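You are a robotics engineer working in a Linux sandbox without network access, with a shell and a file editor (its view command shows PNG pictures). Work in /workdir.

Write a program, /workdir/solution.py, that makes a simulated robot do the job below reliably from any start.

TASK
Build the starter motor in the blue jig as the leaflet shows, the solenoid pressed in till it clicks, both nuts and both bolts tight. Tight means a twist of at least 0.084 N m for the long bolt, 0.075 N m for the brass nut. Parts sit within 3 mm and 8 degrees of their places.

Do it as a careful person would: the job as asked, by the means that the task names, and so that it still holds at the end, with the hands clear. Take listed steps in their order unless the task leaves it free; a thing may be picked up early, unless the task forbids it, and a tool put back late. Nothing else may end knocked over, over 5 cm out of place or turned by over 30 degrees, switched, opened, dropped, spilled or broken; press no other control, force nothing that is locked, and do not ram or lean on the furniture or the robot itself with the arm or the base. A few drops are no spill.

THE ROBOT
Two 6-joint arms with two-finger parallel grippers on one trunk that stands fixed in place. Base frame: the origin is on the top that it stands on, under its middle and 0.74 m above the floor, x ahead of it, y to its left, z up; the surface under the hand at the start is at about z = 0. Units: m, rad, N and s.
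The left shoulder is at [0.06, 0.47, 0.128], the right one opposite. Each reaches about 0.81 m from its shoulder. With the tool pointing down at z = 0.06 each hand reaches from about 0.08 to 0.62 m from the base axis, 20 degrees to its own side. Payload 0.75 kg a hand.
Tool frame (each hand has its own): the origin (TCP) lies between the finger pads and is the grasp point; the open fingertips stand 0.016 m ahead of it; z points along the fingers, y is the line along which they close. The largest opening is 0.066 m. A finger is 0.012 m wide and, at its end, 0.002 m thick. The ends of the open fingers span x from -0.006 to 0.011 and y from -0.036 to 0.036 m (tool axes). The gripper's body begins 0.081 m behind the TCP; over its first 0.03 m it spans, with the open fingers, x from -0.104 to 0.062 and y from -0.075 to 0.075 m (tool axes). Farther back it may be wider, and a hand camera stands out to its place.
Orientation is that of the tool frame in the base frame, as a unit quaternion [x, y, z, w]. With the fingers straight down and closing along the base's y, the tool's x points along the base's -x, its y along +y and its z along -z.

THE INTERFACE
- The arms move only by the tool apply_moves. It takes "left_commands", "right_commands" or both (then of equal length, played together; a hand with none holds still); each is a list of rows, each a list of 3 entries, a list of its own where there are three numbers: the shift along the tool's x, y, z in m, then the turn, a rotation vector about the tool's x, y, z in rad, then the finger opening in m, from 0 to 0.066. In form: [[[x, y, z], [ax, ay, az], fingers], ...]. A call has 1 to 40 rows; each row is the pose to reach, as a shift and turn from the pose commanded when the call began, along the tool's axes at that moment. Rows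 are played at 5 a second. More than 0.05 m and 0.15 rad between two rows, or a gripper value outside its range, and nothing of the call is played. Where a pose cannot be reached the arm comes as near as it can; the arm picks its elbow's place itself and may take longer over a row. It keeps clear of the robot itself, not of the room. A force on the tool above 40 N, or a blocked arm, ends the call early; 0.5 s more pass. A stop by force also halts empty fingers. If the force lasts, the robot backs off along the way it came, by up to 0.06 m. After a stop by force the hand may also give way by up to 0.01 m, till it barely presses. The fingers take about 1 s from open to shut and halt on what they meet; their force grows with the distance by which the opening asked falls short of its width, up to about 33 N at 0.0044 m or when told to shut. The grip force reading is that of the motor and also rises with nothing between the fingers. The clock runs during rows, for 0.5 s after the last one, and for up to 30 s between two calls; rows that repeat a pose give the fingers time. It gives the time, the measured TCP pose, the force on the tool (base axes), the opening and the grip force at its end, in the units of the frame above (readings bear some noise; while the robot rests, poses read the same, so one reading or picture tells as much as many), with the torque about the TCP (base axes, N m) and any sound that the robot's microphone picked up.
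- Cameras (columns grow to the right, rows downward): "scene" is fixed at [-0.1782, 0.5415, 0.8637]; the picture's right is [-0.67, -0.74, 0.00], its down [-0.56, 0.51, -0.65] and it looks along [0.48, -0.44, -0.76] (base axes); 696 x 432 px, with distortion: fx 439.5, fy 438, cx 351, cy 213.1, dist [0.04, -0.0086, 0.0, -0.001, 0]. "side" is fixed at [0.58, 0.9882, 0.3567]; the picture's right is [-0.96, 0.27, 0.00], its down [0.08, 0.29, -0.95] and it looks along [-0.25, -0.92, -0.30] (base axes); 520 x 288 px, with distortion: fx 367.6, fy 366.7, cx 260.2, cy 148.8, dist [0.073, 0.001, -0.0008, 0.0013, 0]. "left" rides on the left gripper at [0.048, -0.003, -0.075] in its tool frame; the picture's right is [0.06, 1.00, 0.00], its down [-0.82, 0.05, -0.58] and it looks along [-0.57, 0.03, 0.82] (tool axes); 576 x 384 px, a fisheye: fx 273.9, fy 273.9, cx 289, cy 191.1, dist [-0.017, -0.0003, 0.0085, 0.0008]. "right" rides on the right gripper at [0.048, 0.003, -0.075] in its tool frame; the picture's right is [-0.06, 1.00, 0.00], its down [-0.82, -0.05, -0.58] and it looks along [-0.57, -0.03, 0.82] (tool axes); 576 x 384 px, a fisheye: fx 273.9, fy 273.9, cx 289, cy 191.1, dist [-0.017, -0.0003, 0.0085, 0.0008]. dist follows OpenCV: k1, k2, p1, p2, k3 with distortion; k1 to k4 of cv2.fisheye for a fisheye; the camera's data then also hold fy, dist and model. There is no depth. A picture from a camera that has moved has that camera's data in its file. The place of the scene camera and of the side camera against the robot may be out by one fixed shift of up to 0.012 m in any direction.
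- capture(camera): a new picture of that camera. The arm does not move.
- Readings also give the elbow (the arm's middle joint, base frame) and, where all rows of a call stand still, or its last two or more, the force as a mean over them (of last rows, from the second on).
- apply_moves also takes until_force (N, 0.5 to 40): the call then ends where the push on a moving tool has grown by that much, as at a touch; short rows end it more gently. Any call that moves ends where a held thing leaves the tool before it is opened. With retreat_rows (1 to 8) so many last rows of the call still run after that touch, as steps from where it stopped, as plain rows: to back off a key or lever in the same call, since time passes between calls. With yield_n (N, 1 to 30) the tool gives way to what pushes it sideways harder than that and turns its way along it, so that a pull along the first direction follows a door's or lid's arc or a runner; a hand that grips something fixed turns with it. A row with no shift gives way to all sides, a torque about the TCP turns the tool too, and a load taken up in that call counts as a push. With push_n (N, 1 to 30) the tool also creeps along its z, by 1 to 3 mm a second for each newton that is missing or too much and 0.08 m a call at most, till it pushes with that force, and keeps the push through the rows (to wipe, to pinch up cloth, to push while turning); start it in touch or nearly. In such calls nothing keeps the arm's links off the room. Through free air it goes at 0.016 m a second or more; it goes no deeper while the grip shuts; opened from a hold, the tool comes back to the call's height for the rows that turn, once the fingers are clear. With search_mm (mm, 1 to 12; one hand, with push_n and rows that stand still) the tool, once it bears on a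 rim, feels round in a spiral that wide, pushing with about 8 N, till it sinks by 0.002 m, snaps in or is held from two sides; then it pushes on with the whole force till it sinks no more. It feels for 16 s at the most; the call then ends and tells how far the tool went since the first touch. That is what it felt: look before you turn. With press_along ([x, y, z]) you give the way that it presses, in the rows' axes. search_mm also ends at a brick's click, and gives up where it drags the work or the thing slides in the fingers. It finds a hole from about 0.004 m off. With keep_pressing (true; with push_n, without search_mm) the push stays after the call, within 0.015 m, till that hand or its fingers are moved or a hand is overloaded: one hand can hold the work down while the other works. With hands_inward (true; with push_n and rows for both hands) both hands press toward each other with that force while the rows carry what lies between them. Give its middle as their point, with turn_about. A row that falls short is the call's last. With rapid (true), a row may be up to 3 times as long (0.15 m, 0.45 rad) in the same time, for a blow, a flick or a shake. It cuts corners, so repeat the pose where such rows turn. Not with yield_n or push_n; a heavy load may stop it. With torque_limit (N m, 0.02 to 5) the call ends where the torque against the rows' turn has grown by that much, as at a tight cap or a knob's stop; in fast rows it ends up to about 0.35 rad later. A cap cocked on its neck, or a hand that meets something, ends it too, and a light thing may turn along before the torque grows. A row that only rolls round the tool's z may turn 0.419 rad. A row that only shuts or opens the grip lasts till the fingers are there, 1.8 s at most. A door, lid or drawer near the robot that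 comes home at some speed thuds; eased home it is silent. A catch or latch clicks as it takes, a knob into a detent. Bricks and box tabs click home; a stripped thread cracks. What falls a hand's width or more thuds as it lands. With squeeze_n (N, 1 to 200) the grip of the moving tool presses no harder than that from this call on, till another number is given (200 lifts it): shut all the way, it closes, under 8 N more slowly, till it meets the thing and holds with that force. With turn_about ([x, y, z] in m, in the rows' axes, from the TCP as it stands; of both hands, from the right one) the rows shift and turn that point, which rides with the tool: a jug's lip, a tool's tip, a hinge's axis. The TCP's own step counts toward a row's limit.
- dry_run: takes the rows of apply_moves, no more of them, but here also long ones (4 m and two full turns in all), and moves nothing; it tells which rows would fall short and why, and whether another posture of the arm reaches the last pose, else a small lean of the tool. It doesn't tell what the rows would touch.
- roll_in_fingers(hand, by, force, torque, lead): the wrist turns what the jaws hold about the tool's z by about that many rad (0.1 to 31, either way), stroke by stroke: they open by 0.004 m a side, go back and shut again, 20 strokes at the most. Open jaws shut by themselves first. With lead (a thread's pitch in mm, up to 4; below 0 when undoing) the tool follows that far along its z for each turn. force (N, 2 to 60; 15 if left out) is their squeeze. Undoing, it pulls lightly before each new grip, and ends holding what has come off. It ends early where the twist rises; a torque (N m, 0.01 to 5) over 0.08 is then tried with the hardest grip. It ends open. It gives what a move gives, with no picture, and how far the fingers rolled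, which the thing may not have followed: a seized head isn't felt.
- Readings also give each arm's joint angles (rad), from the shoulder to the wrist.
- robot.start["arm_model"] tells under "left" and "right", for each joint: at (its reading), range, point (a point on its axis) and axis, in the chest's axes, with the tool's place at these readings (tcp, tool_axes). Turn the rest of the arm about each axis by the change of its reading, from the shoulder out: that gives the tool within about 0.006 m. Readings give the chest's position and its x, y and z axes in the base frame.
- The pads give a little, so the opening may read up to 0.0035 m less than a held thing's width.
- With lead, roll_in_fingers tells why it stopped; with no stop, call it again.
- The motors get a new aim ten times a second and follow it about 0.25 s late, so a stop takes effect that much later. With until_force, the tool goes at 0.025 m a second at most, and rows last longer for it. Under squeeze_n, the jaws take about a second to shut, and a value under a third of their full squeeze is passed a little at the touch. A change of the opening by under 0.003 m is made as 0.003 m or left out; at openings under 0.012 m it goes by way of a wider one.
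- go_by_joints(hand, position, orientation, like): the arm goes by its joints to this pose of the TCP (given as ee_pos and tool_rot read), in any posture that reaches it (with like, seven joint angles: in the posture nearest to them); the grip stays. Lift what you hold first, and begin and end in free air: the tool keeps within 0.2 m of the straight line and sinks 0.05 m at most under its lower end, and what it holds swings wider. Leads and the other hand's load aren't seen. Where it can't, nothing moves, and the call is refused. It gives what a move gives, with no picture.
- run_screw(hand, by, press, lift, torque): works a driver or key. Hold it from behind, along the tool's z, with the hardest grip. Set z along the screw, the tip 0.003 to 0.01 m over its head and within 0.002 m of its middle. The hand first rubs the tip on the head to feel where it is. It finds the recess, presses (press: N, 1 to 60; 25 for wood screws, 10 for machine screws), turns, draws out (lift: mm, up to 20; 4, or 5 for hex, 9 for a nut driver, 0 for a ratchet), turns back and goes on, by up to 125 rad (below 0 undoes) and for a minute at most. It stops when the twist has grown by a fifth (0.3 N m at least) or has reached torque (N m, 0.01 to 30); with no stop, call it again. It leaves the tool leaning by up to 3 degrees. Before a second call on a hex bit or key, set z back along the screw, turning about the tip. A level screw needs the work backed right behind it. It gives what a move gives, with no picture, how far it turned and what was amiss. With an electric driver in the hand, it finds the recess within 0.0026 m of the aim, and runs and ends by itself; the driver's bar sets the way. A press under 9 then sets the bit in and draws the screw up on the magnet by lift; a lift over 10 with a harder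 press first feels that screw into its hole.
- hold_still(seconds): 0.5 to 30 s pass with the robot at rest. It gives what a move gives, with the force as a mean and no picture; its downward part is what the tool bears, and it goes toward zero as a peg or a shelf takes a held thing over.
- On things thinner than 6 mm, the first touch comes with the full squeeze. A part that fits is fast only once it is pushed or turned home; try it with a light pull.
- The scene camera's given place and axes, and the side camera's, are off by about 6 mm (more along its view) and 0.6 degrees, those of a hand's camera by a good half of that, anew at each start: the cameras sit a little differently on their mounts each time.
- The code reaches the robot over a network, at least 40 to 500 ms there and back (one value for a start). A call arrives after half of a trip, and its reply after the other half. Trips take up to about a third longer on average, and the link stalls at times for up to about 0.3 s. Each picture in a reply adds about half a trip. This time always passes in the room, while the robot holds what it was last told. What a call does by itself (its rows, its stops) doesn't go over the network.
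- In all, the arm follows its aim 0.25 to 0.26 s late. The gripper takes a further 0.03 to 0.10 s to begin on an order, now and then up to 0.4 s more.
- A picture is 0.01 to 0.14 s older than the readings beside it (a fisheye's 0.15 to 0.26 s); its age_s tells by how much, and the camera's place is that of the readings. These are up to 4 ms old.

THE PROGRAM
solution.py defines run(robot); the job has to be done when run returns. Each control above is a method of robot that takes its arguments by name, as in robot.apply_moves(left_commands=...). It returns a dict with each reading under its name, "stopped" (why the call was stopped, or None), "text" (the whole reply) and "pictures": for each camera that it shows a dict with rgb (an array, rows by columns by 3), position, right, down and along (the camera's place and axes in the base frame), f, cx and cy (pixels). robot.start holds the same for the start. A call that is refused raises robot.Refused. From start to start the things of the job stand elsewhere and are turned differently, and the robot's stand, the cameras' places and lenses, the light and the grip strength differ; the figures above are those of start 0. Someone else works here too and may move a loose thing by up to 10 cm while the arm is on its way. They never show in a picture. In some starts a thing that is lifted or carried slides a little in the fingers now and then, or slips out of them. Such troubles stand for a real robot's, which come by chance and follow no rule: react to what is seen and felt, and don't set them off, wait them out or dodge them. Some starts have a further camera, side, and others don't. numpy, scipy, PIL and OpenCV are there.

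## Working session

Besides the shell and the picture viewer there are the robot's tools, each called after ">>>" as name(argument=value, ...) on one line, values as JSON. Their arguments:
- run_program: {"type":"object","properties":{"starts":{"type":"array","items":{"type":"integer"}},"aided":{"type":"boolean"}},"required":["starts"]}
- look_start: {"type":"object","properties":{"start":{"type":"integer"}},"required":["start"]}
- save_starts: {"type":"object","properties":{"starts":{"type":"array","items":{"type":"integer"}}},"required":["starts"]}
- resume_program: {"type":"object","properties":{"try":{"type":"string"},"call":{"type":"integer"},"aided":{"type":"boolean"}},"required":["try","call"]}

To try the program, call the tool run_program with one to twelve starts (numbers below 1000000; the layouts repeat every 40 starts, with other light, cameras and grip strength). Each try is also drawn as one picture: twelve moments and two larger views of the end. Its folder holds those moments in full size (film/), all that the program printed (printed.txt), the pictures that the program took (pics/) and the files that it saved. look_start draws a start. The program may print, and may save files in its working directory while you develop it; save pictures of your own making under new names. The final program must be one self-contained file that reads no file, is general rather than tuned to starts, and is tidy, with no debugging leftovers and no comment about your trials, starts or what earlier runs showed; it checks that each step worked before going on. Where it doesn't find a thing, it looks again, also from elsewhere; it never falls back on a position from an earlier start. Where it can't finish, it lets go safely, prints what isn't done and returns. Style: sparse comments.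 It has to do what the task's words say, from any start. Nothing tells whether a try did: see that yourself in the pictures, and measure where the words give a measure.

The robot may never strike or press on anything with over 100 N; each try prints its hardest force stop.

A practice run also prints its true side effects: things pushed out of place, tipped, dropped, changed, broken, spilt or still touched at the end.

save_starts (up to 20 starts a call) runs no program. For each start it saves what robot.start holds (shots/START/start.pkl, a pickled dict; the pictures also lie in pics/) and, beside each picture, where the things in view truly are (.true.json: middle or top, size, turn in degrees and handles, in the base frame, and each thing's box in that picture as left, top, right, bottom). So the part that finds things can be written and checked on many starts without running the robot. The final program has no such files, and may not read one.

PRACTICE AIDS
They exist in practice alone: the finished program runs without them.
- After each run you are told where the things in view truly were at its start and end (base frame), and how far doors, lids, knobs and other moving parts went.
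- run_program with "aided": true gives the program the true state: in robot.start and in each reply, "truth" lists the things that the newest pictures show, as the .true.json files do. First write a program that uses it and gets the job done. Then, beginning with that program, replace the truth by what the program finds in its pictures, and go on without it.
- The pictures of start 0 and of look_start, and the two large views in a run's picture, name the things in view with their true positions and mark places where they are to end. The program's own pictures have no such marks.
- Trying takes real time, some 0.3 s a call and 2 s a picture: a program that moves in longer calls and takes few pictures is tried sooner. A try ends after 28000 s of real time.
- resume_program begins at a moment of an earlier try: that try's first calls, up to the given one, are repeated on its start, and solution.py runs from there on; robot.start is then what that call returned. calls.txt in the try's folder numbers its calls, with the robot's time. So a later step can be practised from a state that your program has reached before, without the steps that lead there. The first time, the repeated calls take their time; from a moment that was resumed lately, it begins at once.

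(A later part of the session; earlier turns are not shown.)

```bash
cd /workdir; cat src/e_arm.py src/f_room.py
```

```text
# ---------------------------------------------------------------- arms

ELBOW, FOREARM, HAND = np.array([0.0596, 0, 0.3]), 0.3, 0.1997
JOINT_AXES = (2, 1, 1, 2, 1, 2)
JOINT_LOW = np.array([-2.9, -1.5, 0.45, -2.3, 0.25, -2.98])
JOINT_HIGH = np.array([2.9, 1.18, 2.9, 2.3, 2.14, 2.98])
STIFFNESS = np.array([43, 200, 210, 10, 37, 10.0])
PLAY = np.array([1.8, 9, 5.8, 2, 3.6, 1.5]) * MM
DOWN = np.diag([-1.0, 1, -1, 1])
OPEN = 0.066


class Trouble(Exception):
    """A step didn't go as planned."""


def spin(axis, angles):
    T = np.tile(np.eye(4), np.shape(angles) + (1, 1))
    a, b = (axis + 1) % 3, (axis + 2) % 3
    T[..., a, a] = T[..., b, b] = np.cos(angles)
    T[..., b, a] = np.sin(angles)
    T[..., a, b] = -T[..., b, a]
    return T


def links(base, q):
    """The frame after each joint; the last is the tool's."""
    frames, T = [], base
    for j, axis in enumerate(JOINT_AXES):
        T = T @ pose({2: ELBOW, 3: FOREARM * EZ, 5: HAND * EZ}.get(j, 0)) @ spin(axis, q[..., j])
        frames.append(T)
    return frames


def joints_for(T):
    """Joint angles for tool poses in the shoulder's frame; a pose out of reach gives a straight elbow."""
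    x, y, z = np.moveaxis(T[..., :3, 3] - HAND * T[..., :3, 2], -1, 0)
    upper, bend, span = norm(ELBOW), np.arctan2(ELBOW[0], ELBOW[2]), np.sqrt(x * x + y * y + z * z)
    a = np.arccos(np.clip((upper ** 2 + span ** 2 - FOREARM ** 2) / (2 * upper * span), -1, 1))
    b = np.arccos(np.clip((span ** 2 - upper ** 2 - FOREARM ** 2) / (2 * upper * FOREARM), -1, 1))
    waist, shoulder, elbow = np.arctan2(y, x), np.arctan2(np.hypot(x, y), z) - a - bend, b + bend
    M = spin(1, -shoulder - elbow) @ spin(2, -waist) @ T
    return np.stack([waist, shoulder, elbow, np.arctan2(M[..., 1, 2], M[..., 0, 2]),
                     np.arccos(np.clip(M[..., 2, 2], -1, 1)), np.arctan2(M[..., 2, 1], -M[..., 2, 0])], -1)


def slack(q):
    """How far joint angles are from their nearest limit."""
    return np.minimum(q - JOINT_LOW, JOINT_HIGH - q).min(-1)


def jacobian(frames):
    """Twist of the tool, in its own frame, per turn of each joint."""
    back = inv(frames[-1])
    return np.array([adjoint(back @ T)[:, 3 + axis] for T, axis in zip(frames, JOINT_AXES)]).T


def steps_between(poses):
    moves = np.linalg.norm(np.diff(poses[:, :3, 3], axis=0), axis=1)
    cosines = (np.einsum('nij,nij->n', poses[1:, :3, :3], poses[:-1, :3, :3]) - 1) / 2
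    return moves, np.arccos(np.clip(cosines, -1, 1))


class Arm:
    """One arm. Poses are true ones: the readings, corrected by what the cameras have shown."""

    def __init__(self, robot, name):
        self.robot, self.name, self.side = robot, name, 1 if name == 'left' else -1
        self.shoulder = pose(np.add(robot.start['chest position'], (0.06, 0.47 * self.side, 0)))
        self.base = self.fitted = self.shoulder
        self.zero, self.tip, self.sightings = np.zeros(6), np.eye(4), []
        self.read(robot.start)
        self.aim, self.aimed, self.opening = self.reading, self.q, OPEN
        self.mount = inv(self.reading) @ Picture(robot.start['pictures'][name]).given
        self.sag, self.play, self.doubt = np.array([0, -9, -7, 0, -3, 0]) * MM, PLAY.copy(), 3.0
        self.adrift, self.sighted = True, None
        self.held, self.grip, self.width, self.held_gap, self.load = None, None, 0.0, 0.0, 0.0

    def read(self, reply):
        def get(key):
            return np.array(reply[f'{self.name}_{key}'], float)

        self.reading = pose(get('ee_pos'), Rotation.from_quat(get('tool_rot')).as_matrix())
        q = get('joint angles')[[0, 1, 3, 4, 5, 6]] * np.where(np.array(JOINT_AXES) == 2, -self.side, 1)
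        frames = links(self.shoulder, q)
        self.q = q + np.linalg.pinv(jacobian(frames)[:3], 0.05) @ (inv(frames[-1]) @ self.reading)[:3, 3]
        self.gap, self.force, self.torque = float(get('finger_gap')), get('wrist_force'), get('torque')
        self.squeeze = float(get('grip_force'))

    def frames(self, q):
        frames = links(self.base, q + self.zero)
        return frames[:-1] + [frames[-1] @ self.tip]

    @property
    def tool(self):
        return self.frames(self.q)[-1]

    def solve(self, T):
        return joints_for(inv(self.base) @ T @ inv(self.tip)) - self.zero

    def learn(self, q, tool, spread):
        """Refits the joints' zeros and both ends of the arm to every true tool pose seen so far."""
        weight = np.linalg.inv(spread + np.diag([0.0007] * 3 + [0.003] * 3) ** 2)
        self.sightings = [s for s in self.sightings if np.abs(s[0] - q).max() > 0.15] + [(q, tool, weight)]
        self.base = self.fitted
        prior = np.repeat([0.012, 0.035, 0.006, 0.003, 0.003, 0.003], 3) ** -2.0
        for _ in range(2):
            away = np.r_[self.zero, untwist(inv(self.shoulder) @ self.base), untwist(self.tip)]
            H, b = np.diag(prior), -prior * away
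            for q, tool, weight in self.sightings:
                frames = self.frames(q)
                A = np.c_[jacobian(frames), adjoint(inv(frames[-1]) @ self.base), np.eye(6)]
                miss = untwist(inv(frames[-1]) @ tool)
                weight = weight / max(1, miss @ weight @ miss / 30) ** 0.5
                H, b = H + A.T @ weight @ A, b + A.T @ weight @ miss
            x = np.linalg.solve(H, b)
            self.zero, self.base, self.tip = self.zero + x[:6], self.base @ twist(x[6:12]), self.tip @ twist(x[12:])
        self.fitted = self.base

    def correct(self, tool):
        """Takes this as the tool's true pose, for moves nearby."""
        self.base, self.sighted = tool @ inv(self.tool) @ self.base, self.q

    def forget(self):
        self.base, self.sighted = self.fitted, None

    def hold(self, thing, grip, width, weight):
        self.held, self.grip, self.width, self.held_gap = thing, grip, width, self.gap
        self.load, self.doubt = weight, self.doubt + 1

    def release(self):
        thing = self.held
        thing.T = self.part
        self.held, self.load = None, 0.0
        return thing

    @property
    def part(self):
        """The pose of the held part."""
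        return self.tool @ self.grip

    @property
    def foot(self):
        return self.part[:3, 3]

    def line(self, T, step=0.012):
        """Joint angles along the straight line from the tool to T."""
        start = self.tool
        move = untwist(inv(start) @ T)
        n = int(max(norm(move[:3]) / step, norm(move[3:]) / (step * 8))) + 1
        path = self.solve(np.array([start @ twist(move * (i + 1) / n) for i in range(n)]))
        if slack(path).min() < -0.06 or np.abs(np.diff(np.r_[[self.q], path], axis=0)).max() > 0.6:
            raise Trouble(f"the {self.name} arm can't reach along that line")
        return path

    def give(self, q, force):
        """How far the joints' aims must lead for the tool to exert this force."""
        frames = self.frames(q)
        return jacobian(frames)[:3].T @ (force @ frames[-1][:3, :3]) / STIFFNESS

    def _paced(self, path, speed):
        """One set of joint angles per row, at this speed, slowing toward the end."""
        path = np.r_[[self.q], path]
        fine = np.concatenate([np.linspace(a, b, int(np.abs(b - a).max() / 0.02) + 1, endpoint=False)
                               for a, b in zip(path, path[1:])] + [path[-1:]])
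        moves, turns = steps_between(links(self.shoulder, fine)[-1])
        rows = np.r_[0, np.cumsum(np.max([moves / (0.2 * speed), turns / min(0.135, 3 * speed),
                                          np.abs(np.diff(fine, axis=0)).max(1) / 0.2], 0) + 1e-9)]
        marks = np.linspace(0, rows[-1], int(rows[-1]) + 2)
        if rows[-1] > 0.5:
            marks = np.r_[marks[:-1], marks[-1] - marks[1] * np.array([0.45, 0.12, 0])]
        return np.array([np.interp(marks, rows, column) for column in fine.T]).T

    def follow(self, path, speed=0.2, free=True):
        """Plays a joint path, leading each joint by its friction; in free air, learns from how it ends."""
        points = self._paced(np.array(path), speed)
        ways, way = [], np.zeros(6)
        for i, step in enumerate(np.diff(points, axis=0)):
            ahead = points[min(i + 6, len(points) - 1)] - points[i]
            way = np.where((np.abs(ahead) > 0.0004) & (ahead * step > 0), np.sign(step), way)
            ways.append(way)
        borne = np.linspace(self.give(points[0], self.load * EZ), self.give(points[-1], self.load * EZ), len(ways))
        idle = np.clip((self.aimed - self.q - self.sag - borne[0]) / self.play, -0.6, 0.6)
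        ways = np.array(ways)
        aims = points[1:] + self.sag + borne + self.play * np.where(ways == 0, idle, ways)
        whole = self._send(aims)
        self.doubt += 0.03 + min(1.0, 2 * np.abs(points[-1] - points[0]).max() ** 2)
        if whole and free:
            way = way * (np.abs(points[-1] - points[max(0, len(points) - 7)]) > 0.0004)
            surprise = np.clip(self.aimed - self.q - self.sag - borne[-1] - self.play * way, -0.03, 0.03) * (way != 0)
            gain = self.doubt / (self.doubt + 1)
            self.sag, self.doubt = self.sag + gain * surprise, gain
            far = np.abs(points[-1] - points[0]) > 0.008
            self.play = np.clip(self.play + 0.06 * (1 - gain) * surprise * way * far, 0.6 * PLAY, 1.5 * PLAY)
        return whole

    def _send(self, aims, **limits):
        aims = np.r_[[self.aimed], aims]
        moves, turns = steps_between(links(self.shoulder, aims)[-1])
        parts = np.maximum(moves / 0.046, turns / 0.14).astype(int) + 1
        aims = np.concatenate([np.linspace(a, b, n + 1)[1:] for a, b, n in zip(aims, aims[1:], parts)])
        for batch in np.array_split(aims, -(-len(aims) // 40)):
            poses = links(self.shoulder, batch)[-1]
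            rows = [[xi[:3].tolist(), xi[3:].tolist(), self.opening] for xi in map(untwist, inv(self.aim) @ poses)]
            reply = self.call('apply_moves', **{f'{self.name}_commands': rows}, **limits)
            self.aim, self.aimed = poses[-1], batch[-1]
            if reply['stopped'] or 'short' in reply['text']:
                self.lose_aim()
                return False
        return True

    def call(self, control, **arguments):
        reply = getattr(self.robot, control)(**arguments)
        self.read(reply)
        if self.held and (self.gap < max(self.held_gap - 0.004, 0.0008) or 'left the tool' in reply['text']):
            thing = self.release()
            thing.lost = True
            self.lose_aim()
            raise Trouble(f'the {thing.name} slipped out of the fingers')
        return reply

    def lose_aim(self, aimed=None):
        """After a stop the motors keep their lead, but their aims are known only roughly."""
        self.aimed = self.q + self.sag + self.give(self.q, self.load * EZ) if aimed is None else aimed
        self.aim, self.adrift, self.doubt = links(self.shoulder, self.aimed)[-1], True, self.doubt + 1

    def find_aim(self):
        """In free air, makes the robot's commanded pose a known one again."""
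        if self.adrift:
            aim = links(self.shoulder, self.aimed)[-1]
            self.call('go_by_joints', hand=self.name, position=aim[:3, 3].tolist(),
                      orientation=Rotation.from_matrix(aim[:3, :3]).as_quat().tolist(),
                      like=np.insert(self.aimed * np.where(np.array(JOINT_AXES) == 2, -self.side, 1), 2, 0).tolist())
            self.aim, self.adrift = aim, False

    def go(self, T, speed=0.1, within=None, free=True):
        """Moves the tool straight to T, with up to three corrections to come within that distance."""
        whole = self.follow(self.line(T), speed, free)
        for _ in range(3 if within and whole else 0):
            miss = untwist(inv(self.tool) @ T)
            if norm(miss[:3]) + 0.03 * norm(miss[3:]) > within:
                whole = self.follow(self.line(T), 0.03)
        return whole

    def press(self, force, rows=12):
        """Bears straight down with this force until the hand is next moved; tells whether something clicked."""
        still = {f'{self.name}_commands': [[[0, 0, 0], [0, 0, 0], self.opening]] * rows}
        reply = self.call('apply_moves', **still, push_n=force, press_along=(-self.aim[2, :3]).tolist(), keep_pressing=True)
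        return 'snap' in reply['text'] or 'click' in reply['text']

    def roll(self, to, step=0.4, **limits):
        """Turns the last joint alone to this angle; tells whether it got there."""
        angle = to - self.aimed[5]
        rows = [[[0, 0, 0], [0, 0, a], self.opening] for a in np.linspace(0, angle, int(abs(angle) / step) + 2)[1:].tolist()]
        if self.call('apply_moves', **{f'{self.name}_commands': rows}, **limits)['stopped']:
            self.lose_aim(np.r_[self.aimed[:5], self.q[5]])
            return False
        self.aim, self.aimed = self.aim @ rz(angle), np.r_[self.aimed[:5], to]
        return True

    def relax(self, opening, **limits):
        """Moves the fingers while the joints' aims go to where friction holds the arm best."""
        self.opening = min(opening, OPEN)
        self._send((self.q + self.sag)[None], **limits)

    def back_off(self, T):
        """Leaves for T after a call that has shifted the commanded pose by itself."""
        self.go(T, 0.06, free=False)
        self.lose_aim()

    def set_fingers(self, opening, **limits):
        self.opening = min(opening, OPEN)
        self._send(self.aimed[None], **limits)

    def picture(self):
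        return Picture(self.robot.capture(camera=self.name)['pictures'][self.name])


# ---------------------------------------------------------------- the room and routes through it

WALL = 0.735
POSTS = np.array([(0, 0, 0.03, 0.065), *[(-0.17 * z, 0, z, 0.045) for z in np.arange(0.09, 0.7, 0.05)],
                  *[(0.06, y, z, r) for y in (-0.47, 0.47) for z, r in ((-0.13, 0.19), (0.05, 0.085), (0.11, 0.08))]])
HAND_BALLS = np.array([(0, 0, -0.01, 0.04), (0, 0.03, -0.05, 0.04), (0, -0.03, -0.05, 0.04), (0, 0.05, -0.095, 0.04),
                       (0, -0.05, -0.095, 0.04), (0.04, 0, -0.085, 0.035), (-0.065, 0, -0.125, 0.06),
                       (0, 0, -0.14, 0.05), (0, 0, -0.2, 0.055)])
UPPER_ARM = np.array([(0, 0, 0.19), (0, 0, 0.25), (0, 0, 0.3)])
LOWER_ARM = np.array([(0, 0, z) for z in np.linspace(0, 0.3, 7)])
LINK_RADIUS = 0.06
PAD, PAD_HALF, TIP = 0.0014, 0.007, 0.0178


class Thing:
    def __init__(self, name, T):
        self.name, self.shape, self.T = name, shape_of(name), T
        self.seated = self.covered = self.lost = False

    @property
    def middle(self):
        return apply(self.T, self.shape.middle)


def thinned(points, size):
    return points[np.unique(np.floor(points / size), axis=0, return_index=True)[1]]


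@functools.cache
def finger_points():
    shape = shape_of('fingerp')
    points = np.r_[shape.points, shape.skin]
    tip = points[:, 2] > -0.008
    pad = [(x, y, z) for x in np.linspace(PAD - PAD_HALF, PAD + PAD_HALF, 5) for y in (0, 0.003) for z in TIP - np.arange(3) * 0.0035]
    return np.r_[pad, thinned(points[tip], 0.0035), thinned(points[~tip], 0.009)]


def hand_points(gap):
    """Points on the hand in the tool's axes, each with the room that it needs."""
    finger, palm = finger_points() + gap / 2 * EY, shape_of('palm').skin
    return np.r_[finger, finger * [1, -1, 1], palm], np.r_[np.zeros(2 * len(finger)), np.full(len(palm), 0.006)]


def link_points(frames):
    return np.concatenate([apply(frames[1], UPPER_ARM), apply(frames[2], LOWER_ARM)], -2)


class Room:
    """Both arms and all that is known to stand around them."""

    def __init__(self, robot):
        self.robot, self.things = robot, []
        self.arms = [Arm(robot, name) for name in ('left', 'right')]
        self.floor = 0.155
        self.rng = np.random.default_rng(0)

    def other(self, arm):
        return self.arms[arm is self.arms[0]]

    def named(self, name):
        return [t for t in self.things if t.name == name]

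    def balls(self, arm, q, grip=None, thing=None):
        """The arm at q, with what it holds, as rows of x, y, z and radius."""
        frames = arm.frames(q)
        joints = link_points(frames)
        balls = [np.c_[joints, np.full(len(joints), LINK_RADIUS)],
                 np.c_[apply(frames[-1], HAND_BALLS[:, :3]), HAND_BALLS[:, 3]]]
        if arm.held:
            balls.append([[*apply(frames[-1] @ arm.grip, arm.held.shape.middle), arm.held.shape.radius]])
        return np.concatenate(balls)

    def clearance(self, arm, q, gap, most=0.02, skip=(), balls=None, load=True):
        """The free room around the arm in each of the postures q, up to most."""
        frames = arm.frames(np.atleast_2d(q))
        points, radii = hand_points(gap)
        if arm.held and load:
            skin = apply(arm.grip, thinned(arm.held.shape.skin, 0.008))
            points, radii = np.r_[points, skin], np.r_[radii, np.zeros(len(skin))]
        points = np.concatenate([apply(frames[-1], points), link_points(frames)], 1).astype('f4')
        radii = np.r_[radii, np.full(points.shape[1] - len(radii), LINK_RADIUS)].astype('f4')
        free = np.minimum(np.minimum(points[..., 2] - self.floor, WALL - points[..., 0]) - radii, most).min(1)
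        other = self.other(arm)
        balls = np.r_[POSTS, self.balls(other, other.q) if balls is None else balls]
        coarse = np.concatenate([apply(frames[-1], HAND_BALLS[:, :3]), link_points(frames)], 1)
        sizes = np.r_[HAND_BALLS[:, 3], np.full(coarse.shape[1] - len(HAND_BALLS), LINK_RADIUS)]
        near = np.linalg.norm(coarse[:, :, None] - balls[:, :3], axis=-1) - sizes[:, None] - balls[:, 3]
        for ball in np.flatnonzero(near.min((0, 1)) < most + 0.1):
            k = np.flatnonzero(near[..., ball].min(1) < most + 0.1)
            away = np.linalg.norm(points[k] - balls[ball, :3].astype('f4'), axis=-1) - radii - balls[ball, 3]
            free[k] = np.minimum(free[k], away.min(1))
        low, high = points.min(1) - LINK_RADIUS - most, points.max(1) + LINK_RADIUS + most
        for thing in self.things:
            shape, middle = thing.shape, thing.middle
            k = np.flatnonzero(((middle + shape.radius > low) & (middle - shape.radius < high)).all(1) & (free > -0.004))
            if thing is arm.held or thing in skip or thing.covered or thing.lost or not len(k):
                continue
            local = apply(inv(thing.T).astype('f4'), points[k])
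            rough = np.maximum(shape.low.astype('f4') - local, local - shape.high.astype('f4')).max(-1) - radii
            i, j = np.nonzero(rough < free[k, None])
            if len(i):
                np.minimum.at(free, k[i], shape.distance(local[i, j], most + radii[j].max()) - radii[j])
        return free

    def lift(self, thing):
        """How far a thing has to rise to come out of whatever it stands in."""
        near = [t for t in self.things if t is not thing and not t.lost and norm(t.middle - thing.middle) < 0.2]
        skin = apply(thing.T, thinned(thing.shape.skin, 0.004))
        for rise in np.arange(0.02, 0.14, 0.005):
            if all(t.shape.distance(apply(inv(t.T), skin + rise * EZ), 0.005).min() > 0.004 for t in near):
                break
        return rise + 0.01

    def route(self, arm, goal, level, margin=0.02):
        """A joint path to the goal that keeps clear of everything; if level, the tool keeps its slant."""
        gap, ends = max(arm.gap, arm.opening) if not arm.held else arm.gap, np.array([arm.q, goal])
        tight = self.clearance(arm, ends, gap, margin)
        tools = arm.frames(ends)[-1]

        def levelled(q):
            if not level:
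                return q
            T = arm.frames(q)[-1]
            up = T[:, :3, :3] @ tools[1, 2, :3]
            T[:, :3, :3] = Rotation.from_rotvec(unit(np.cross(up, EZ)) * np.arccos(np.clip(up[:, 2:], -1, 1))).as_matrix() @ T[:, :3, :3]
            return np.clip(arm.solve(T), JOINT_LOW + 0.02, JOINT_HIGH - 0.02)

        def passes(q):
            T = arm.frames(q)[-1]
            away = np.linalg.norm(T[:, None, :3, 3] - tools[:, :3, 3], axis=-1)
            need = np.minimum((np.minimum(0.7 * tight, tight - 0.002) + 0.2 * away).min(1), margin - 1e-4)
            return (self.clearance(arm, q, gap, margin) >= need) & ((T[:, 2, :3] @ tools[1, 2, :3] > 0.99) | (not level))

        def leg(a, b):
            """The postures from a to b, or None if that way isn't free."""
            q = levelled(np.linspace(a, b, int(np.abs((b - a) * [1, 1, 1, 0.5, 0.5, 0.3]).max() / 0.03) + 2))
            smooth = np.abs(np.diff(np.r_[[a], q, [b]], axis=0)).max() < 0.4
            return q if smooth and (len(q) < 8 or passes(q[2::4]).all()) and passes(q).all() else None

        nodes, known = ends, {(0, 1): leg(*ends)}
        if known[0, 1] is not None:
            return np.r_[known[0, 1], [goal]]
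        for spread in (0.3, 0.6, 1.0, 1.0):
            share = np.clip(self.rng.uniform(-0.3, 1.3, (60, 1)), 0, 1)
            fresh = ends[0] + share * (ends[1] - ends[0]) + self.rng.normal(0, spread, (60, 6)) * [0.3, 0.3, 0.4, 0.3, 0.4, 0.3]
            fresh[:, 1] -= spread * self.rng.uniform(0, 0.7, 60)
            exits = [arm.solve(shift(z=up) @ T @ shift(z=-back)) for T in tools
                     for up, back in ((0, 0.06 * spread), (0.1 * spread, 0.1 * spread), (0.15 * spread, 0))]
            fresh = levelled(np.clip(np.r_[fresh, exits], JOINT_LOW + 0.05, JOINT_HIGH - 0.05))
            nodes = np.r_[nodes, fresh[passes(fresh)]]
            cost = np.linalg.norm((nodes[:, None] - nodes) * [1, 1, 1, 0.5, 0.5, 0.3], axis=-1) ** 1.1 + 0.05
            for _ in range(60):
                for (i, j), way in known.items():
                    cost[i, j] = cost[j, i] = 0 if way is None else cost[i, j]
                before = dijkstra(cost, indices=0, return_predecessors=True)[1]
                if before[1] < 0:
                    break
                path = [1]
                while path[0]:
                    path.insert(0, before[path[0]])
                for pair in zip(path, path[1:]):
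                    if pair not in known:
                        known[pair] = leg(*nodes[list(pair)])
                    if known[pair] is None:
                        break
                else:
                    return np.concatenate([known[pair] for pair in zip(path, path[1:])] + [[goal]])
        if level:
            return self.route(arm, goal, False, margin)
        raise Trouble(f'no free way for the {arm.name} arm')

    def travel(self, arm, goal, speed=0.22):
        if np.abs(goal - arm.q).max() > 0.01:
            arm.find_aim()
            level = bool(arm.held) and arm.tool[2, :3] @ arm.frames(goal)[-1][2, :3] > 0.985
            path = self.route(arm, goal, level)
            for piece in np.array_split(path, 2 if arm.held and len(path) > 12 else 1):
                if not arm.follow(piece, speed) and np.abs(piece[-1] - arm.q).max() > 0.08:
                    raise Trouble(f'the {arm.name} arm was stopped on its way')

    def park(self, arm):
        self.travel(arm, np.array([-0.2 * arm.side, -0.45, 1.9, 0, 1.3, 0]))

    def make_way(self, arm, postures):
        """Parks the other arm if it stands near any of these postures."""
        other = self.other(arm)
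        theirs, mine = self.balls(other, other.q), np.concatenate([self.balls(arm, q) for q in postures])
        if (np.linalg.norm(mine[:, None, :3] - theirs[:, :3], axis=-1) - mine[:, 3:] - theirs[:, 3]).min() < 0.03:
            self.park(other)
```

```bash
cd /workdir; cat src/g_look.py src/h_plan.py
```

```text
# ---------------------------------------------------------------- looking with the hands' cameras

def fingers_at(chain, gap):
    return [(shape_of(name), [*chain, shift(y=side * gap / 2)]) for name, side in (('fingerp', 1), ('fingerm', -1))]


class View:
    """A picture from a hand's camera, with the true pose of that hand still to be fitted."""

    def __init__(self, arm, doubt=1.0):
        self.arm, self.picture = arm, arm.picture()
        self.q, self.gap = arm.q, arm.gap
        if arm.sighted is not None:
            doubt *= min(1.0, 0.35 + 2 * np.abs(arm.q - arm.sighted).max())
        self.tool = Guess(arm.tool, 0.003 * min(doubt, 2.5), 0.012 * doubt, (0, 0, -0.03))
        self.camera = [self.tool, arm.mount]
        for shape, chain in fingers_at([inv(arm.mount)], self.gap):
            for solid in shape.solids:
                rim = apply(Sight.product(chain), np.concatenate([edge[0] for edge in solid.edges(4)]) * MM)
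                rim = rim[unit(rim)[:, 2] > 0.15]
                if len(rim) > 2:
                    hull = cv2.convexHull(self.picture.pixels(rim).astype(np.int32))
                    cv2.fillConvexPoly(self.picture.blocked, hull, 1)
                    cv2.polylines(self.picture.blocked, [hull], True, 1, 7)


def screens_before(eye, solid, solids):
    """The solids, each a shape with a chain, that may hide a part of this one."""
    def cone(shape, chain):
        ray = apply(Sight.product(chain), shape.middle) - eye
        return unit(ray), np.arcsin(min(1, shape.radius / norm(ray))), norm(ray)

    way, width, far = cone(*solid)
    found = []
    for other in solids:
        ray, spread, away = cone(*other)
        if other is not solid and way @ ray > np.cos(width + spread) and away - other[0].radius < far + solid[0].radius:
            found.append((away, other))
    return [other for _, other in sorted(found, key=lambda entry: entry[0])]


def sights_of(room, views, things, chains=None):
    """Sights of these things in these views; chains gives the poses of those being fitted."""
    chains, sights = chains or {}, []
    tools = {arm: arm.tool for arm in room.arms} | {view.arm: view.tool for view in views}
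    chains = {arm.held: [tools[arm], arm.grip] for arm in room.arms if arm.held} | chains
    solids = {t: (t.shape, chains.get(t, [t.T])) for t in room.things
              if t in chains or not (t.covered or t.lost or t.name == 'leaflet')}
    for view in views:
        eye, other = Sight.product(view.camera), room.other(view.arm)
        hand = [*fingers_at([tools[other]], other.gap), (shape_of('palm'), [tools[other]])]
        for thing in things:
            shape, chain = solids[thing]
            middle = apply(inv(eye) @ Sight.product(chain), shape.middle)
            if norm(middle) < 0.42 and unit(middle)[2] > 0.4 - shape.radius / norm(middle):
                screens = screens_before(eye[:3, 3], solids[thing], [*solids.values(), *hand])
                sights.append(Sight(view.picture, view.camera, shape, chain, screens, min(1, 0.2 / norm(middle)) ** 2))
                sights[-1].thing, sights[-1].view = thing, view
    return sights


def agreement(sights, thing=None, view=None):
    """The share of the expected edges that the pictures show."""
    chosen = [s for s in sights if thing in (None, s.thing) and view in (None, s.view) and len(s.k) >= 8]
    return sum(s.match() * len(s.k) for s in chosen) / max(1, sum(len(s.k) for s in chosen))


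def viewpoints(arm, target, distances, rises, above=0.25):
    """Postures whose camera shows the target above the picture's middle, with the ways they look."""
    grid = np.meshgrid(np.arange(24) * np.pi / 12, np.array(rises) * DEG, distances, [0, np.pi])
    azimuth, rise, distance, roll = (a.ravel() for a in grid)
    frames = spin(2, azimuth) @ spin(1, np.pi / 2 + rise)
    frames[:, :3, 3] = target - distance[:, None] * frames[:, :3, 2]
    q = arm.solve(frames @ spin(2, roll - np.pi / 2) @ rx(-above) @ inv(arm.mount))
    keep = slack(q) > 0.08
    return q[keep], frames[keep]


def calibrate_mount(arm, room):
    """Fits the camera's place on the hand to the fingers that it sees."""
    mount, sights = Guess(arm.mount, 0.002, 0.005), []
    for opening in (OPEN, 0.02):
        arm.set_fingers(opening)
        picture = arm.picture()
        picture.blocked[300:] = 1
        sights += [Sight(picture, [mount], *finger) for finger in fingers_at([], arm.gap)]
    hunt(sights, mount)
    fit(sights, [mount], (2.5, 1.5, 1, 0.7))
    arm.mount = mount.T
    arm.set_fingers(OPEN)


def blue_spot(picture, camera):
    """The middle of the largest patch of the jig's blue on the bench, and its area."""
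    x, y = np.meshgrid(np.arange(0.1, 0.52, 0.004), np.arange(-0.35, 0.35, 0.004))
    points = np.stack([x, y, np.full(x.shape, 0.03)], -1)
    pixels = picture.pixels(apply(inv(camera), points))
    r, g, b = np.moveaxis(cv2.remap(picture.rgb, pixels.astype('f4'), None, cv2.INTER_LINEAR) + 4.0, -1, 0)
    blue = ndimage.binary_opening(picture.shows(pixels) & (b > 1.45 * r) & (b > 1.25 * g), iterations=2)
    patches, count = ndimage.label(ndimage.binary_closing(blue, iterations=4))
    if not count:
        return None, 0
    patch = patches == np.bincount(patches[patches > 0]).argmax()
    return points[patch].mean(0), patch.sum() * 0.004 ** 2


def find_jig(room):
    """Finds the jig in the scene camera or, failing that, from the hands."""
    for arm in (None, *room.arms, None):
        if arm:
            q, _ = viewpoints(arm, np.array([0.3, 0, 0]), [0.38], [60, 75])
            room.travel(arm, q[np.abs(q - arm.q).max(1).argmin()])
        picture = arm.picture() if arm else Picture(room.robot.capture(camera='scene')['pictures']['scene'])
        place, area = blue_spot(picture, picture.given)
        if area > 0.008:
            jig = Guess(shift(*place[:2]) @ rz(-np.pi / 2), (0.015, 0.015, 0.005), (0.005, 0.005, 0.08))
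            sights = [Sight(picture, [picture.given], shape_of('jig'), [jig])]
            hunt(sights, jig)
            fit(sights, [jig])
            if sights[0].match() > 0.25:
                return Thing('jig', shift(*jig.T[:2, 3]) @ rz(heading(jig.T[:3, 0])))
        if arm:
            room.park(arm)
    raise Trouble("the jig wasn't found")


def calibrate_arm(room, arm, jig):
    """Learns the arm's errors from views of the jig in postures as unlike as can be."""
    q, _ = viewpoints(arm, jig.middle, [0.24, 0.3], [45, 60, 75, 88])
    q = q[(room.clearance(arm, q, OPEN, 0.04) > 0.03) & (slack(q) > 0.15)]
    tried, count = [], 0
    while count < 4:
        if len(tried) == 10 or not len(q):
            raise Trouble(f"the {arm.name} camera doesn't make out the jig")
        novelty = np.linalg.norm((q[:, None] - tried) * [1, 2, 2, 1, 1, 0.4], axis=-1).min(1) if tried else -np.abs(q - arm.q).max(1)
        tried.append(q[novelty.argmax()])
        room.travel(arm, tried[-1])
        view = View(arm, 2.5 if count else 4)
        sights = sights_of(room, [view], [jig])
        hunt(sights, view.tool, 8000)
        fit(sights, [view.tool], (6, 4, 2.5, 1.5, 1, 0.7))
        if agreement(sights) > 0.35:
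            arm.learn(view.q, view.tool.T, view.tool.spread)
            count += 1


# ---------------------------------------------------------------- choosing grasps

BACK, HOVER = 0.055, 0.018
AZIMUTHS = np.arange(0, 360, 15)
TILTS = (0, 10, 20, 30, 40, 50, 60, 75, 90)
PICKING = ((0, 0.02, 0), (0, 0.012, 0.2), (0, 0.007, 0.6), (0.002, 0.012, 1.0), (0.002, 0.007, 1.4), (0.005, 0.012, 1.8))


class Pinch:
    """A band of a part (mm) for the fingers to close on, along its y turned by one of these angles."""

    def __init__(self, low, high, width, at=(0, 0), angles=AZIMUTHS, tilt=90, cost=0.0):
        self.low, self.high, self.width, self.at = low * MM, high * MM, width * MM, np.array(at) * MM
        self.angles, self.tilt, self.cost = angles, tilt, cost

    def tool(self, tilt, flip):
        along = np.clip((self.high - self.low) / 2, 0.003, 0.008)
        height = self.low + along * np.cos(tilt) + PAD_HALF * abs(np.sin(tilt))
        return shift(*self.at, height) @ rz(flip) @ ry(tilt) @ DOWN @ shift(-PAD, 0, along - TIP)


class Part:
    def __init__(self, weight, pinches, keyed=False, stands=True):
        self.weight, self.keyed, self.stands = weight, keyed, stands
        kinds = [(pinch, tilt, flip) for pinch in pinches for flip in ((0, np.pi) if pinch.at.any() else (0,))
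                 for tilt in sorted({*TILTS, *np.negative(TILTS)}) if abs(tilt) <= pinch.tilt]
        self.pinches = [kind[0] for kind in kinds]
        self.picking = [way for way in PICKING if way[0] < pinches[0].high - pinches[0].low - 0.0035]
        self.tools = spin(2, AZIMUTHS * DEG)[:, None] @ [pinch.tool(tilt * DEG, flip) for pinch, tilt, flip in kinds]
        self.widths = np.tile([pinch.width for pinch in self.pinches], (len(AZIMUTHS), 1))
        self.merit = np.array([np.where(np.isin(AZIMUTHS, pinch.angles), -pinch.cost - abs(tilt) / 50, -np.inf)
                               for pinch, tilt, _ in kinds]).T


SIXTHS, ASKEW = range(0, 360, 60), range(15, 360, 30)
PARTS = {
    'nose': Part(3, [Pinch(55, 66.6, 18.3, (0, 39.6), [270], 30), Pinch(55, 66.6, 6.1, (0, 33.5), [45, 60, 75, 90, 105, 120, 135], 30, 0.3)], keyed=True),
    'pinion': Part(2, [Pinch(63, 76, 25.8), Pinch(42, 56, 39.2, cost=0.5)]),
    'ring': Part(0.5, [Pinch(14, 25, 60, tilt=40)]),
    'carrier': Part(1, [Pinch(66.7, 76, 32.1, (-7.6, 0), [90, 210, 330], 50), Pinch(56, 65, 43.8, cost=0.5)], stands=False),
    'planet': Part(0.2, [Pinch(4, 12, 18, tilt=40)]),
    'bearing': Part(0.3, [Pinch(3, 10.5, 21, tilt=40)]),
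    'armature': Part(4, [Pinch(91, 107, 27.8), Pinch(52, 70, 44.4, cost=0.5)], stands=False),
    'barrel': Part(5.7, [Pinch(73, 90, 2.5, (0, 31.3), tilt=40)]),
    'plunger': Part(1.3, [Pinch(29, 44, 21.8)]),
    'solenoid': Part(6, [Pinch(47, 63, 53), Pinch(33, 49, 53, cost=0.1)], keyed=True),
    'brushes': Part(0.5, [Pinch(3, 11.6, 55.6, angles=[45, 135, 225, 315], tilt=50)], keyed=True),
    'cover': Part(0.7, [Pinch(27, 37.5, 20.2, tilt=50)], keyed=True),
    'nut': Part(0.1, [Pinch(3, 9, 12.8, angles=SIXTHS, tilt=40), Pinch(3, 9, 12.8, angles=ASKEW, tilt=40, cost=0.5)]),
    'bolt': Part(0.2, [Pinch(127.5, 134, 10.4, angles=SIXTHS, tilt=50), Pinch(127.5, 134, 10.4, angles=ASKEW, tilt=50, cost=0.5)],
                 stands=False),
}


LIFT = 0.03
REGRASP = 1.5
ANCHORS = [(0.19, 0), *[(x, side * y) for x, y in ((0.2, 0.16), (0.36, 0.2), (0.32, 0.34), (0.46, 0.1), (0.48, 0.33))
                        for side in (1, -1)]]


class Seat:
    """Where a part goes, in mm on another one: the heights at which to line it up, and how far it may slide home alone."""

    def __init__(self, name, on, place, gates, drop=0, slop=2.5, through=None, hides=()):
        self.name, self.place, self.gates = name, np.array(place) * MM, np.array(gates) * MM
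        self.slop, self.hides, self.names = slop * MM, hides, (on, through or on)
        self.ways = [(height * MM, 0.006, height / 12) for height in range(0, drop + 1, 3)]
        self.on = self.socket = self.thing = None
        self.yaw = 0.0

    def find_in(self, room):
        self.on, self.socket = (room.named(name)[0] for name in self.names)

    def at(self, height):
        """The part's pose at this height over the seat; high up it is in line with what it has to pass through."""
        T = upright(self.on.T) @ pose(self.place + height * EZ) @ rz(self.yaw)
        if height > self.gates[0] - 0.03:
            T[:2, 3] = apply(upright(self.socket.T), self.place)[:2]
        return T


def reachable(arm, tools, rise):
    """How easily the arm reaches these tool poses and those behind and above them: 0 at best, -inf if not at all."""
    q = arm.solve(np.array([tools, tools @ shift(z=-BACK), shift(z=rise) @ tools]))
    reach = slack(q).min(0)
    return np.where((reach > 0.03) & (np.abs(q - q[0]).max((0, -1)) < 0.9), np.minimum(reach / 0.25 - 1, 0), -np.inf)


def rate(room, arm, tools, widths, rise, ways, skip=(), wanted=True):
    """Rates tool poses, each with the best of the (height, spare opening, cost) ways that leave the hand room."""
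    score = np.where(wanted, reachable(arm, tools, rise), -np.inf)
    roomy, chosen = np.full(score.shape, -np.inf), np.zeros((*score.shape, 2))
    for height, spare, cost in ways:
        for width in np.unique(widths):
            k = np.isfinite(score) & (widths == width) & (roomy < -cost)
            if k.any():
                free = np.full(k.sum(), 0.004)
                for back in (0, 0.015, 0.035, BACK):
                    live = free > 0
                    if live.any():
                        q = arm.solve(shift(z=height) @ tools[k][live] @ shift(z=-back))
                        free[live] = np.minimum(free[live], room.clearance(
                            arm, q, min(width + spare, OPEN), 0.004, skip, np.zeros((0, 4)), load=False))
                merit = np.where(free > 0.0003, free / 0.004 - 1 - cost, -np.inf)
                chosen[k] = np.where((merit > roomy[k])[:, None], (height, spare), chosen[k])
                roomy[k] = np.maximum(roomy[k], merit)
    return score + roomy, chosen


def swing(thing, T, tools):
    """The cost of the part's weight turning it about the fingers' closing line."""
    lever = apply(T, thing.shape.centre) - (tools @ (PAD, 0, 0.01, 1))[..., :3]
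    return (PARTS[thing.name].weight * (np.cross(lever, EZ) * tools[..., :3, 1]).sum(-1) / 0.06) ** 2


def roll_of(q):
    return q[..., 5] - q[..., 0]


def free_spots(room, thing, radius):
    """Places on the bench with room for the part, from one side to the other."""
    grid = np.stack(np.meshgrid(np.arange(0.14, 0.6, 0.01), np.arange(-0.45, 0.46, 0.01)), -1).reshape(-1, 2)
    taken = np.concatenate([apply(t.T, t.shape.skin[:400])[:, :2] for t in room.things if t is not thing])
    free = np.minimum(cKDTree(taken).query(grid)[0],
                      (np.linalg.norm(grid[:, None] - POSTS[:, :2], axis=-1) - POSTS[:, 3]).min(1)) - radius
    merit = np.where(free > 0.015, np.minimum(free, 0.07), -1) - 0.35 * np.linalg.norm(grid - np.array(ANCHORS)[:, None], axis=-1)
    return thinned(grid[merit.argmax(1)], 0.05)


class Plan:
    """The ways to bring a part to its seat: at once, or by setting it down to take it anew."""

    def __init__(self, room, thing, seat):
        self.room, self.thing, self.seat, self.part = room, thing, seat, PARTS[thing.name]
        for arm in room.arms:
            arm.forget()
        seat.yaw, self.lift = 0.0, room.lift(thing)
        self.seats = np.array([rate(room, arm, seat.at(0) @ self.part.tools, self.part.widths, seat.gates[0] + HOVER, seat.ways,
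                                    [thing], np.isfinite(self.part.merit) | (not self.part.keyed))[0] for arm in room.arms])
        self.seat_rolls = np.array([roll_of(arm.solve(seat.at(0) @ self.part.tools)) for arm in room.arms])
        self.rests = None

    def grasps(self, T, lift=LIFT, wanted=True):
        """Rates every grasp of both arms for the part at this pose."""
        part, was = self.part, self.thing.T
        self.thing.T, held = T, [arm.held for arm in self.room.arms]
        for arm in self.room.arms:
            arm.held = None
        scores, ways = zip(*(rate(self.room, arm, T @ part.tools, part.widths, lift, part.picking,
                                  wanted=np.isfinite(part.merit) & wanted) for arm in self.room.arms))
        for arm, thing in zip(self.room.arms, held):
            arm.held = thing
        self.thing.T = was
        return np.array(scores) - swing(self.thing, T, T @ part.tools), np.array(ways)

    def straight_in(self, T):
        """Rates every grasp for the way from this pose to the seat."""
        rolls = np.array([roll_of(arm.solve(T @ self.part.tools)) for arm in self.room.arms])
        if self.part.keyed:
            return self.part.merit + self.seats - 0.04 * (rolls - self.seat_rolls) ** 2
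        return self.part.merit + (self.seats[:, None] - 0.04 * (rolls[:, :, None] - self.seat_rolls[:, None]) ** 2).max(2)

    def lay_out(self):
        """Lists poses in which to set the part down, and rates grasps there by reach alone."""
        thing, part, shape = self.thing, self.part, self.thing.shape
        attitudes = [shape.resting(EZ)] * part.stands
        for up in (thing.T[2, :3], unit(thing.T[2, :3] * [1, 1, 0] + 1e-3 * EX)):
            rest = shape.resting(up)
            if 1 < lean_of(rest) < 2.4 and len(attitudes) == part.stands:
                attitudes.append(rest)
        self.rests, tables = [], []
        for rest in attitudes:
            tools = rest @ part.tools
            lowest = np.array([[(hand_points(width + 0.012)[0] @ T[2, :3]).min() + T[2, 3] for T, width in zip(*row)]
                               for row in zip(tools, part.widths)])
            k = np.isfinite(part.merit) & (lowest > -0.003)
            radius = np.linalg.norm(apply(rest, shape.skin)[:, :2], axis=1).max()
            for spot in free_spots(self.room, thing, radius):
                for yaw in np.arange(12) * np.pi / 6:
                    T, table = shift(*spot) @ rz(yaw), np.full((2, *k.shape), -np.inf, 'f4')
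                    table[:, k] = [reachable(arm, T @ tools[k], LIFT) - swing(thing, rest, tools[k]) for arm in self.room.arms]
                    self.rests.append(T @ rest)
                    tables.append(table)
        self.rests, self.tables = np.array(self.rests), np.array(tables)
        self.checked = np.zeros(len(tables), bool)
        self.last_leg = np.array([(table + self.straight_in(T)).max() for T, table in zip(self.rests, tables)])

    def best_rest(self, arrival):
        """The best pose to set the part down in, given the rating of the way to each; with its rating."""
        if self.rests is None:
            self.lay_out()
        for _ in range(12):
            onward = (self.tables + self.last_leg[:, None, None, None]).max(0) + self.part.merit - REGRASP
            score = arrival() + np.maximum(self.last_leg, (self.tables + onward).max((1, 2, 3))) - REGRASP
            n = score.argmax()
            if self.checked[n] or not np.isfinite(score[n]):
                return n, score[n]
            self.tables[n], self.checked[n] = self.grasps(self.rests[n], LIFT, np.isfinite(self.tables[n]).any(0))[0], True
            self.last_leg[n] = (self.tables[n] + self.straight_in(self.rests[n])).max()
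        score = np.where(self.checked, score, -np.inf)
        return score.argmax(), score.max()

    def pick(self):
        """The arm, the grasp, its (height, spare opening), and whether it leads straight to the seat."""
        picks, ways = self.grasps(self.thing.T, self.lift)
        score, direct = picks + self.straight_in(self.thing.T), True
        if score.max() < -REGRASP - 1 and np.isfinite(picks).any():
            n, worth = self.best_rest(lambda: (self.tables + picks + self.part.merit).max((1, 2, 3)))
            if worth > score.max():
                score, direct = picks + self.part.merit + self.tables[n], False
        if not np.isfinite(score.max()):
            raise Trouble(f'no grasp was found for the {self.thing.name}')
        side, *k = np.unravel_index(score.argmax(), score.shape)
        log('plan', self.room.arms[side].name, k, direct, score.max(), self.part.merit[tuple(k)], ways[side][tuple(k)] / MM)
        return self.room.arms[side], tuple(k), ways[side][tuple(k)], direct

    def reach_with(self, arm, goals, rise, ways):
        """Rates these poses of the held part for the grip that the arm has on it."""
        tools = goals @ inv(arm.grip)
        score, chosen = rate(self.room, arm, tools, np.full(len(goals), arm.width), rise, ways)
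        return score - 0.04 * (roll_of(arm.solve(tools)) - roll_of(arm.q)) ** 2, chosen

    def way_in(self, arm):
        """Turns the seat to suit the present grip; gives the (height, spare opening) to let go at, if it can be reached."""
        seat = self.seat
        seat.yaw = 0.0
        yaws = np.zeros(1) if self.part.keyed else np.arange(48) * np.pi / 24
        score, ways = self.reach_with(arm, seat.at(0) @ spin(2, yaws), seat.gates[0] + HOVER, seat.ways)
        log('insert', score.max(), ways[score.argmax()] / MM)
        seat.yaw = yaws[score.argmax()]
        return tuple(ways[score.argmax()]) if np.isfinite(score.max()) else None

    def goal_on_bench(self, arm):
        if self.rests is None:
            self.lay_out()
        arrival, ways = self.reach_with(arm, self.rests, LIFT, [(0, 0.012, 0), (0, 0.006, 0.3), (0.004, 0.006, 1.5)])
        n, worth = self.best_rest(lambda: arrival)
        n = n if np.isfinite(worth) else arrival.argmax()
        log('rest', worth, tw(self.rests[n]), self.last_leg[n], self.checked.sum())
        if not np.isfinite(arrival[n]):
            raise Trouble(f'no place was found to set the {self.thing.name} down')
        return self.rests[n], ways[n]
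```

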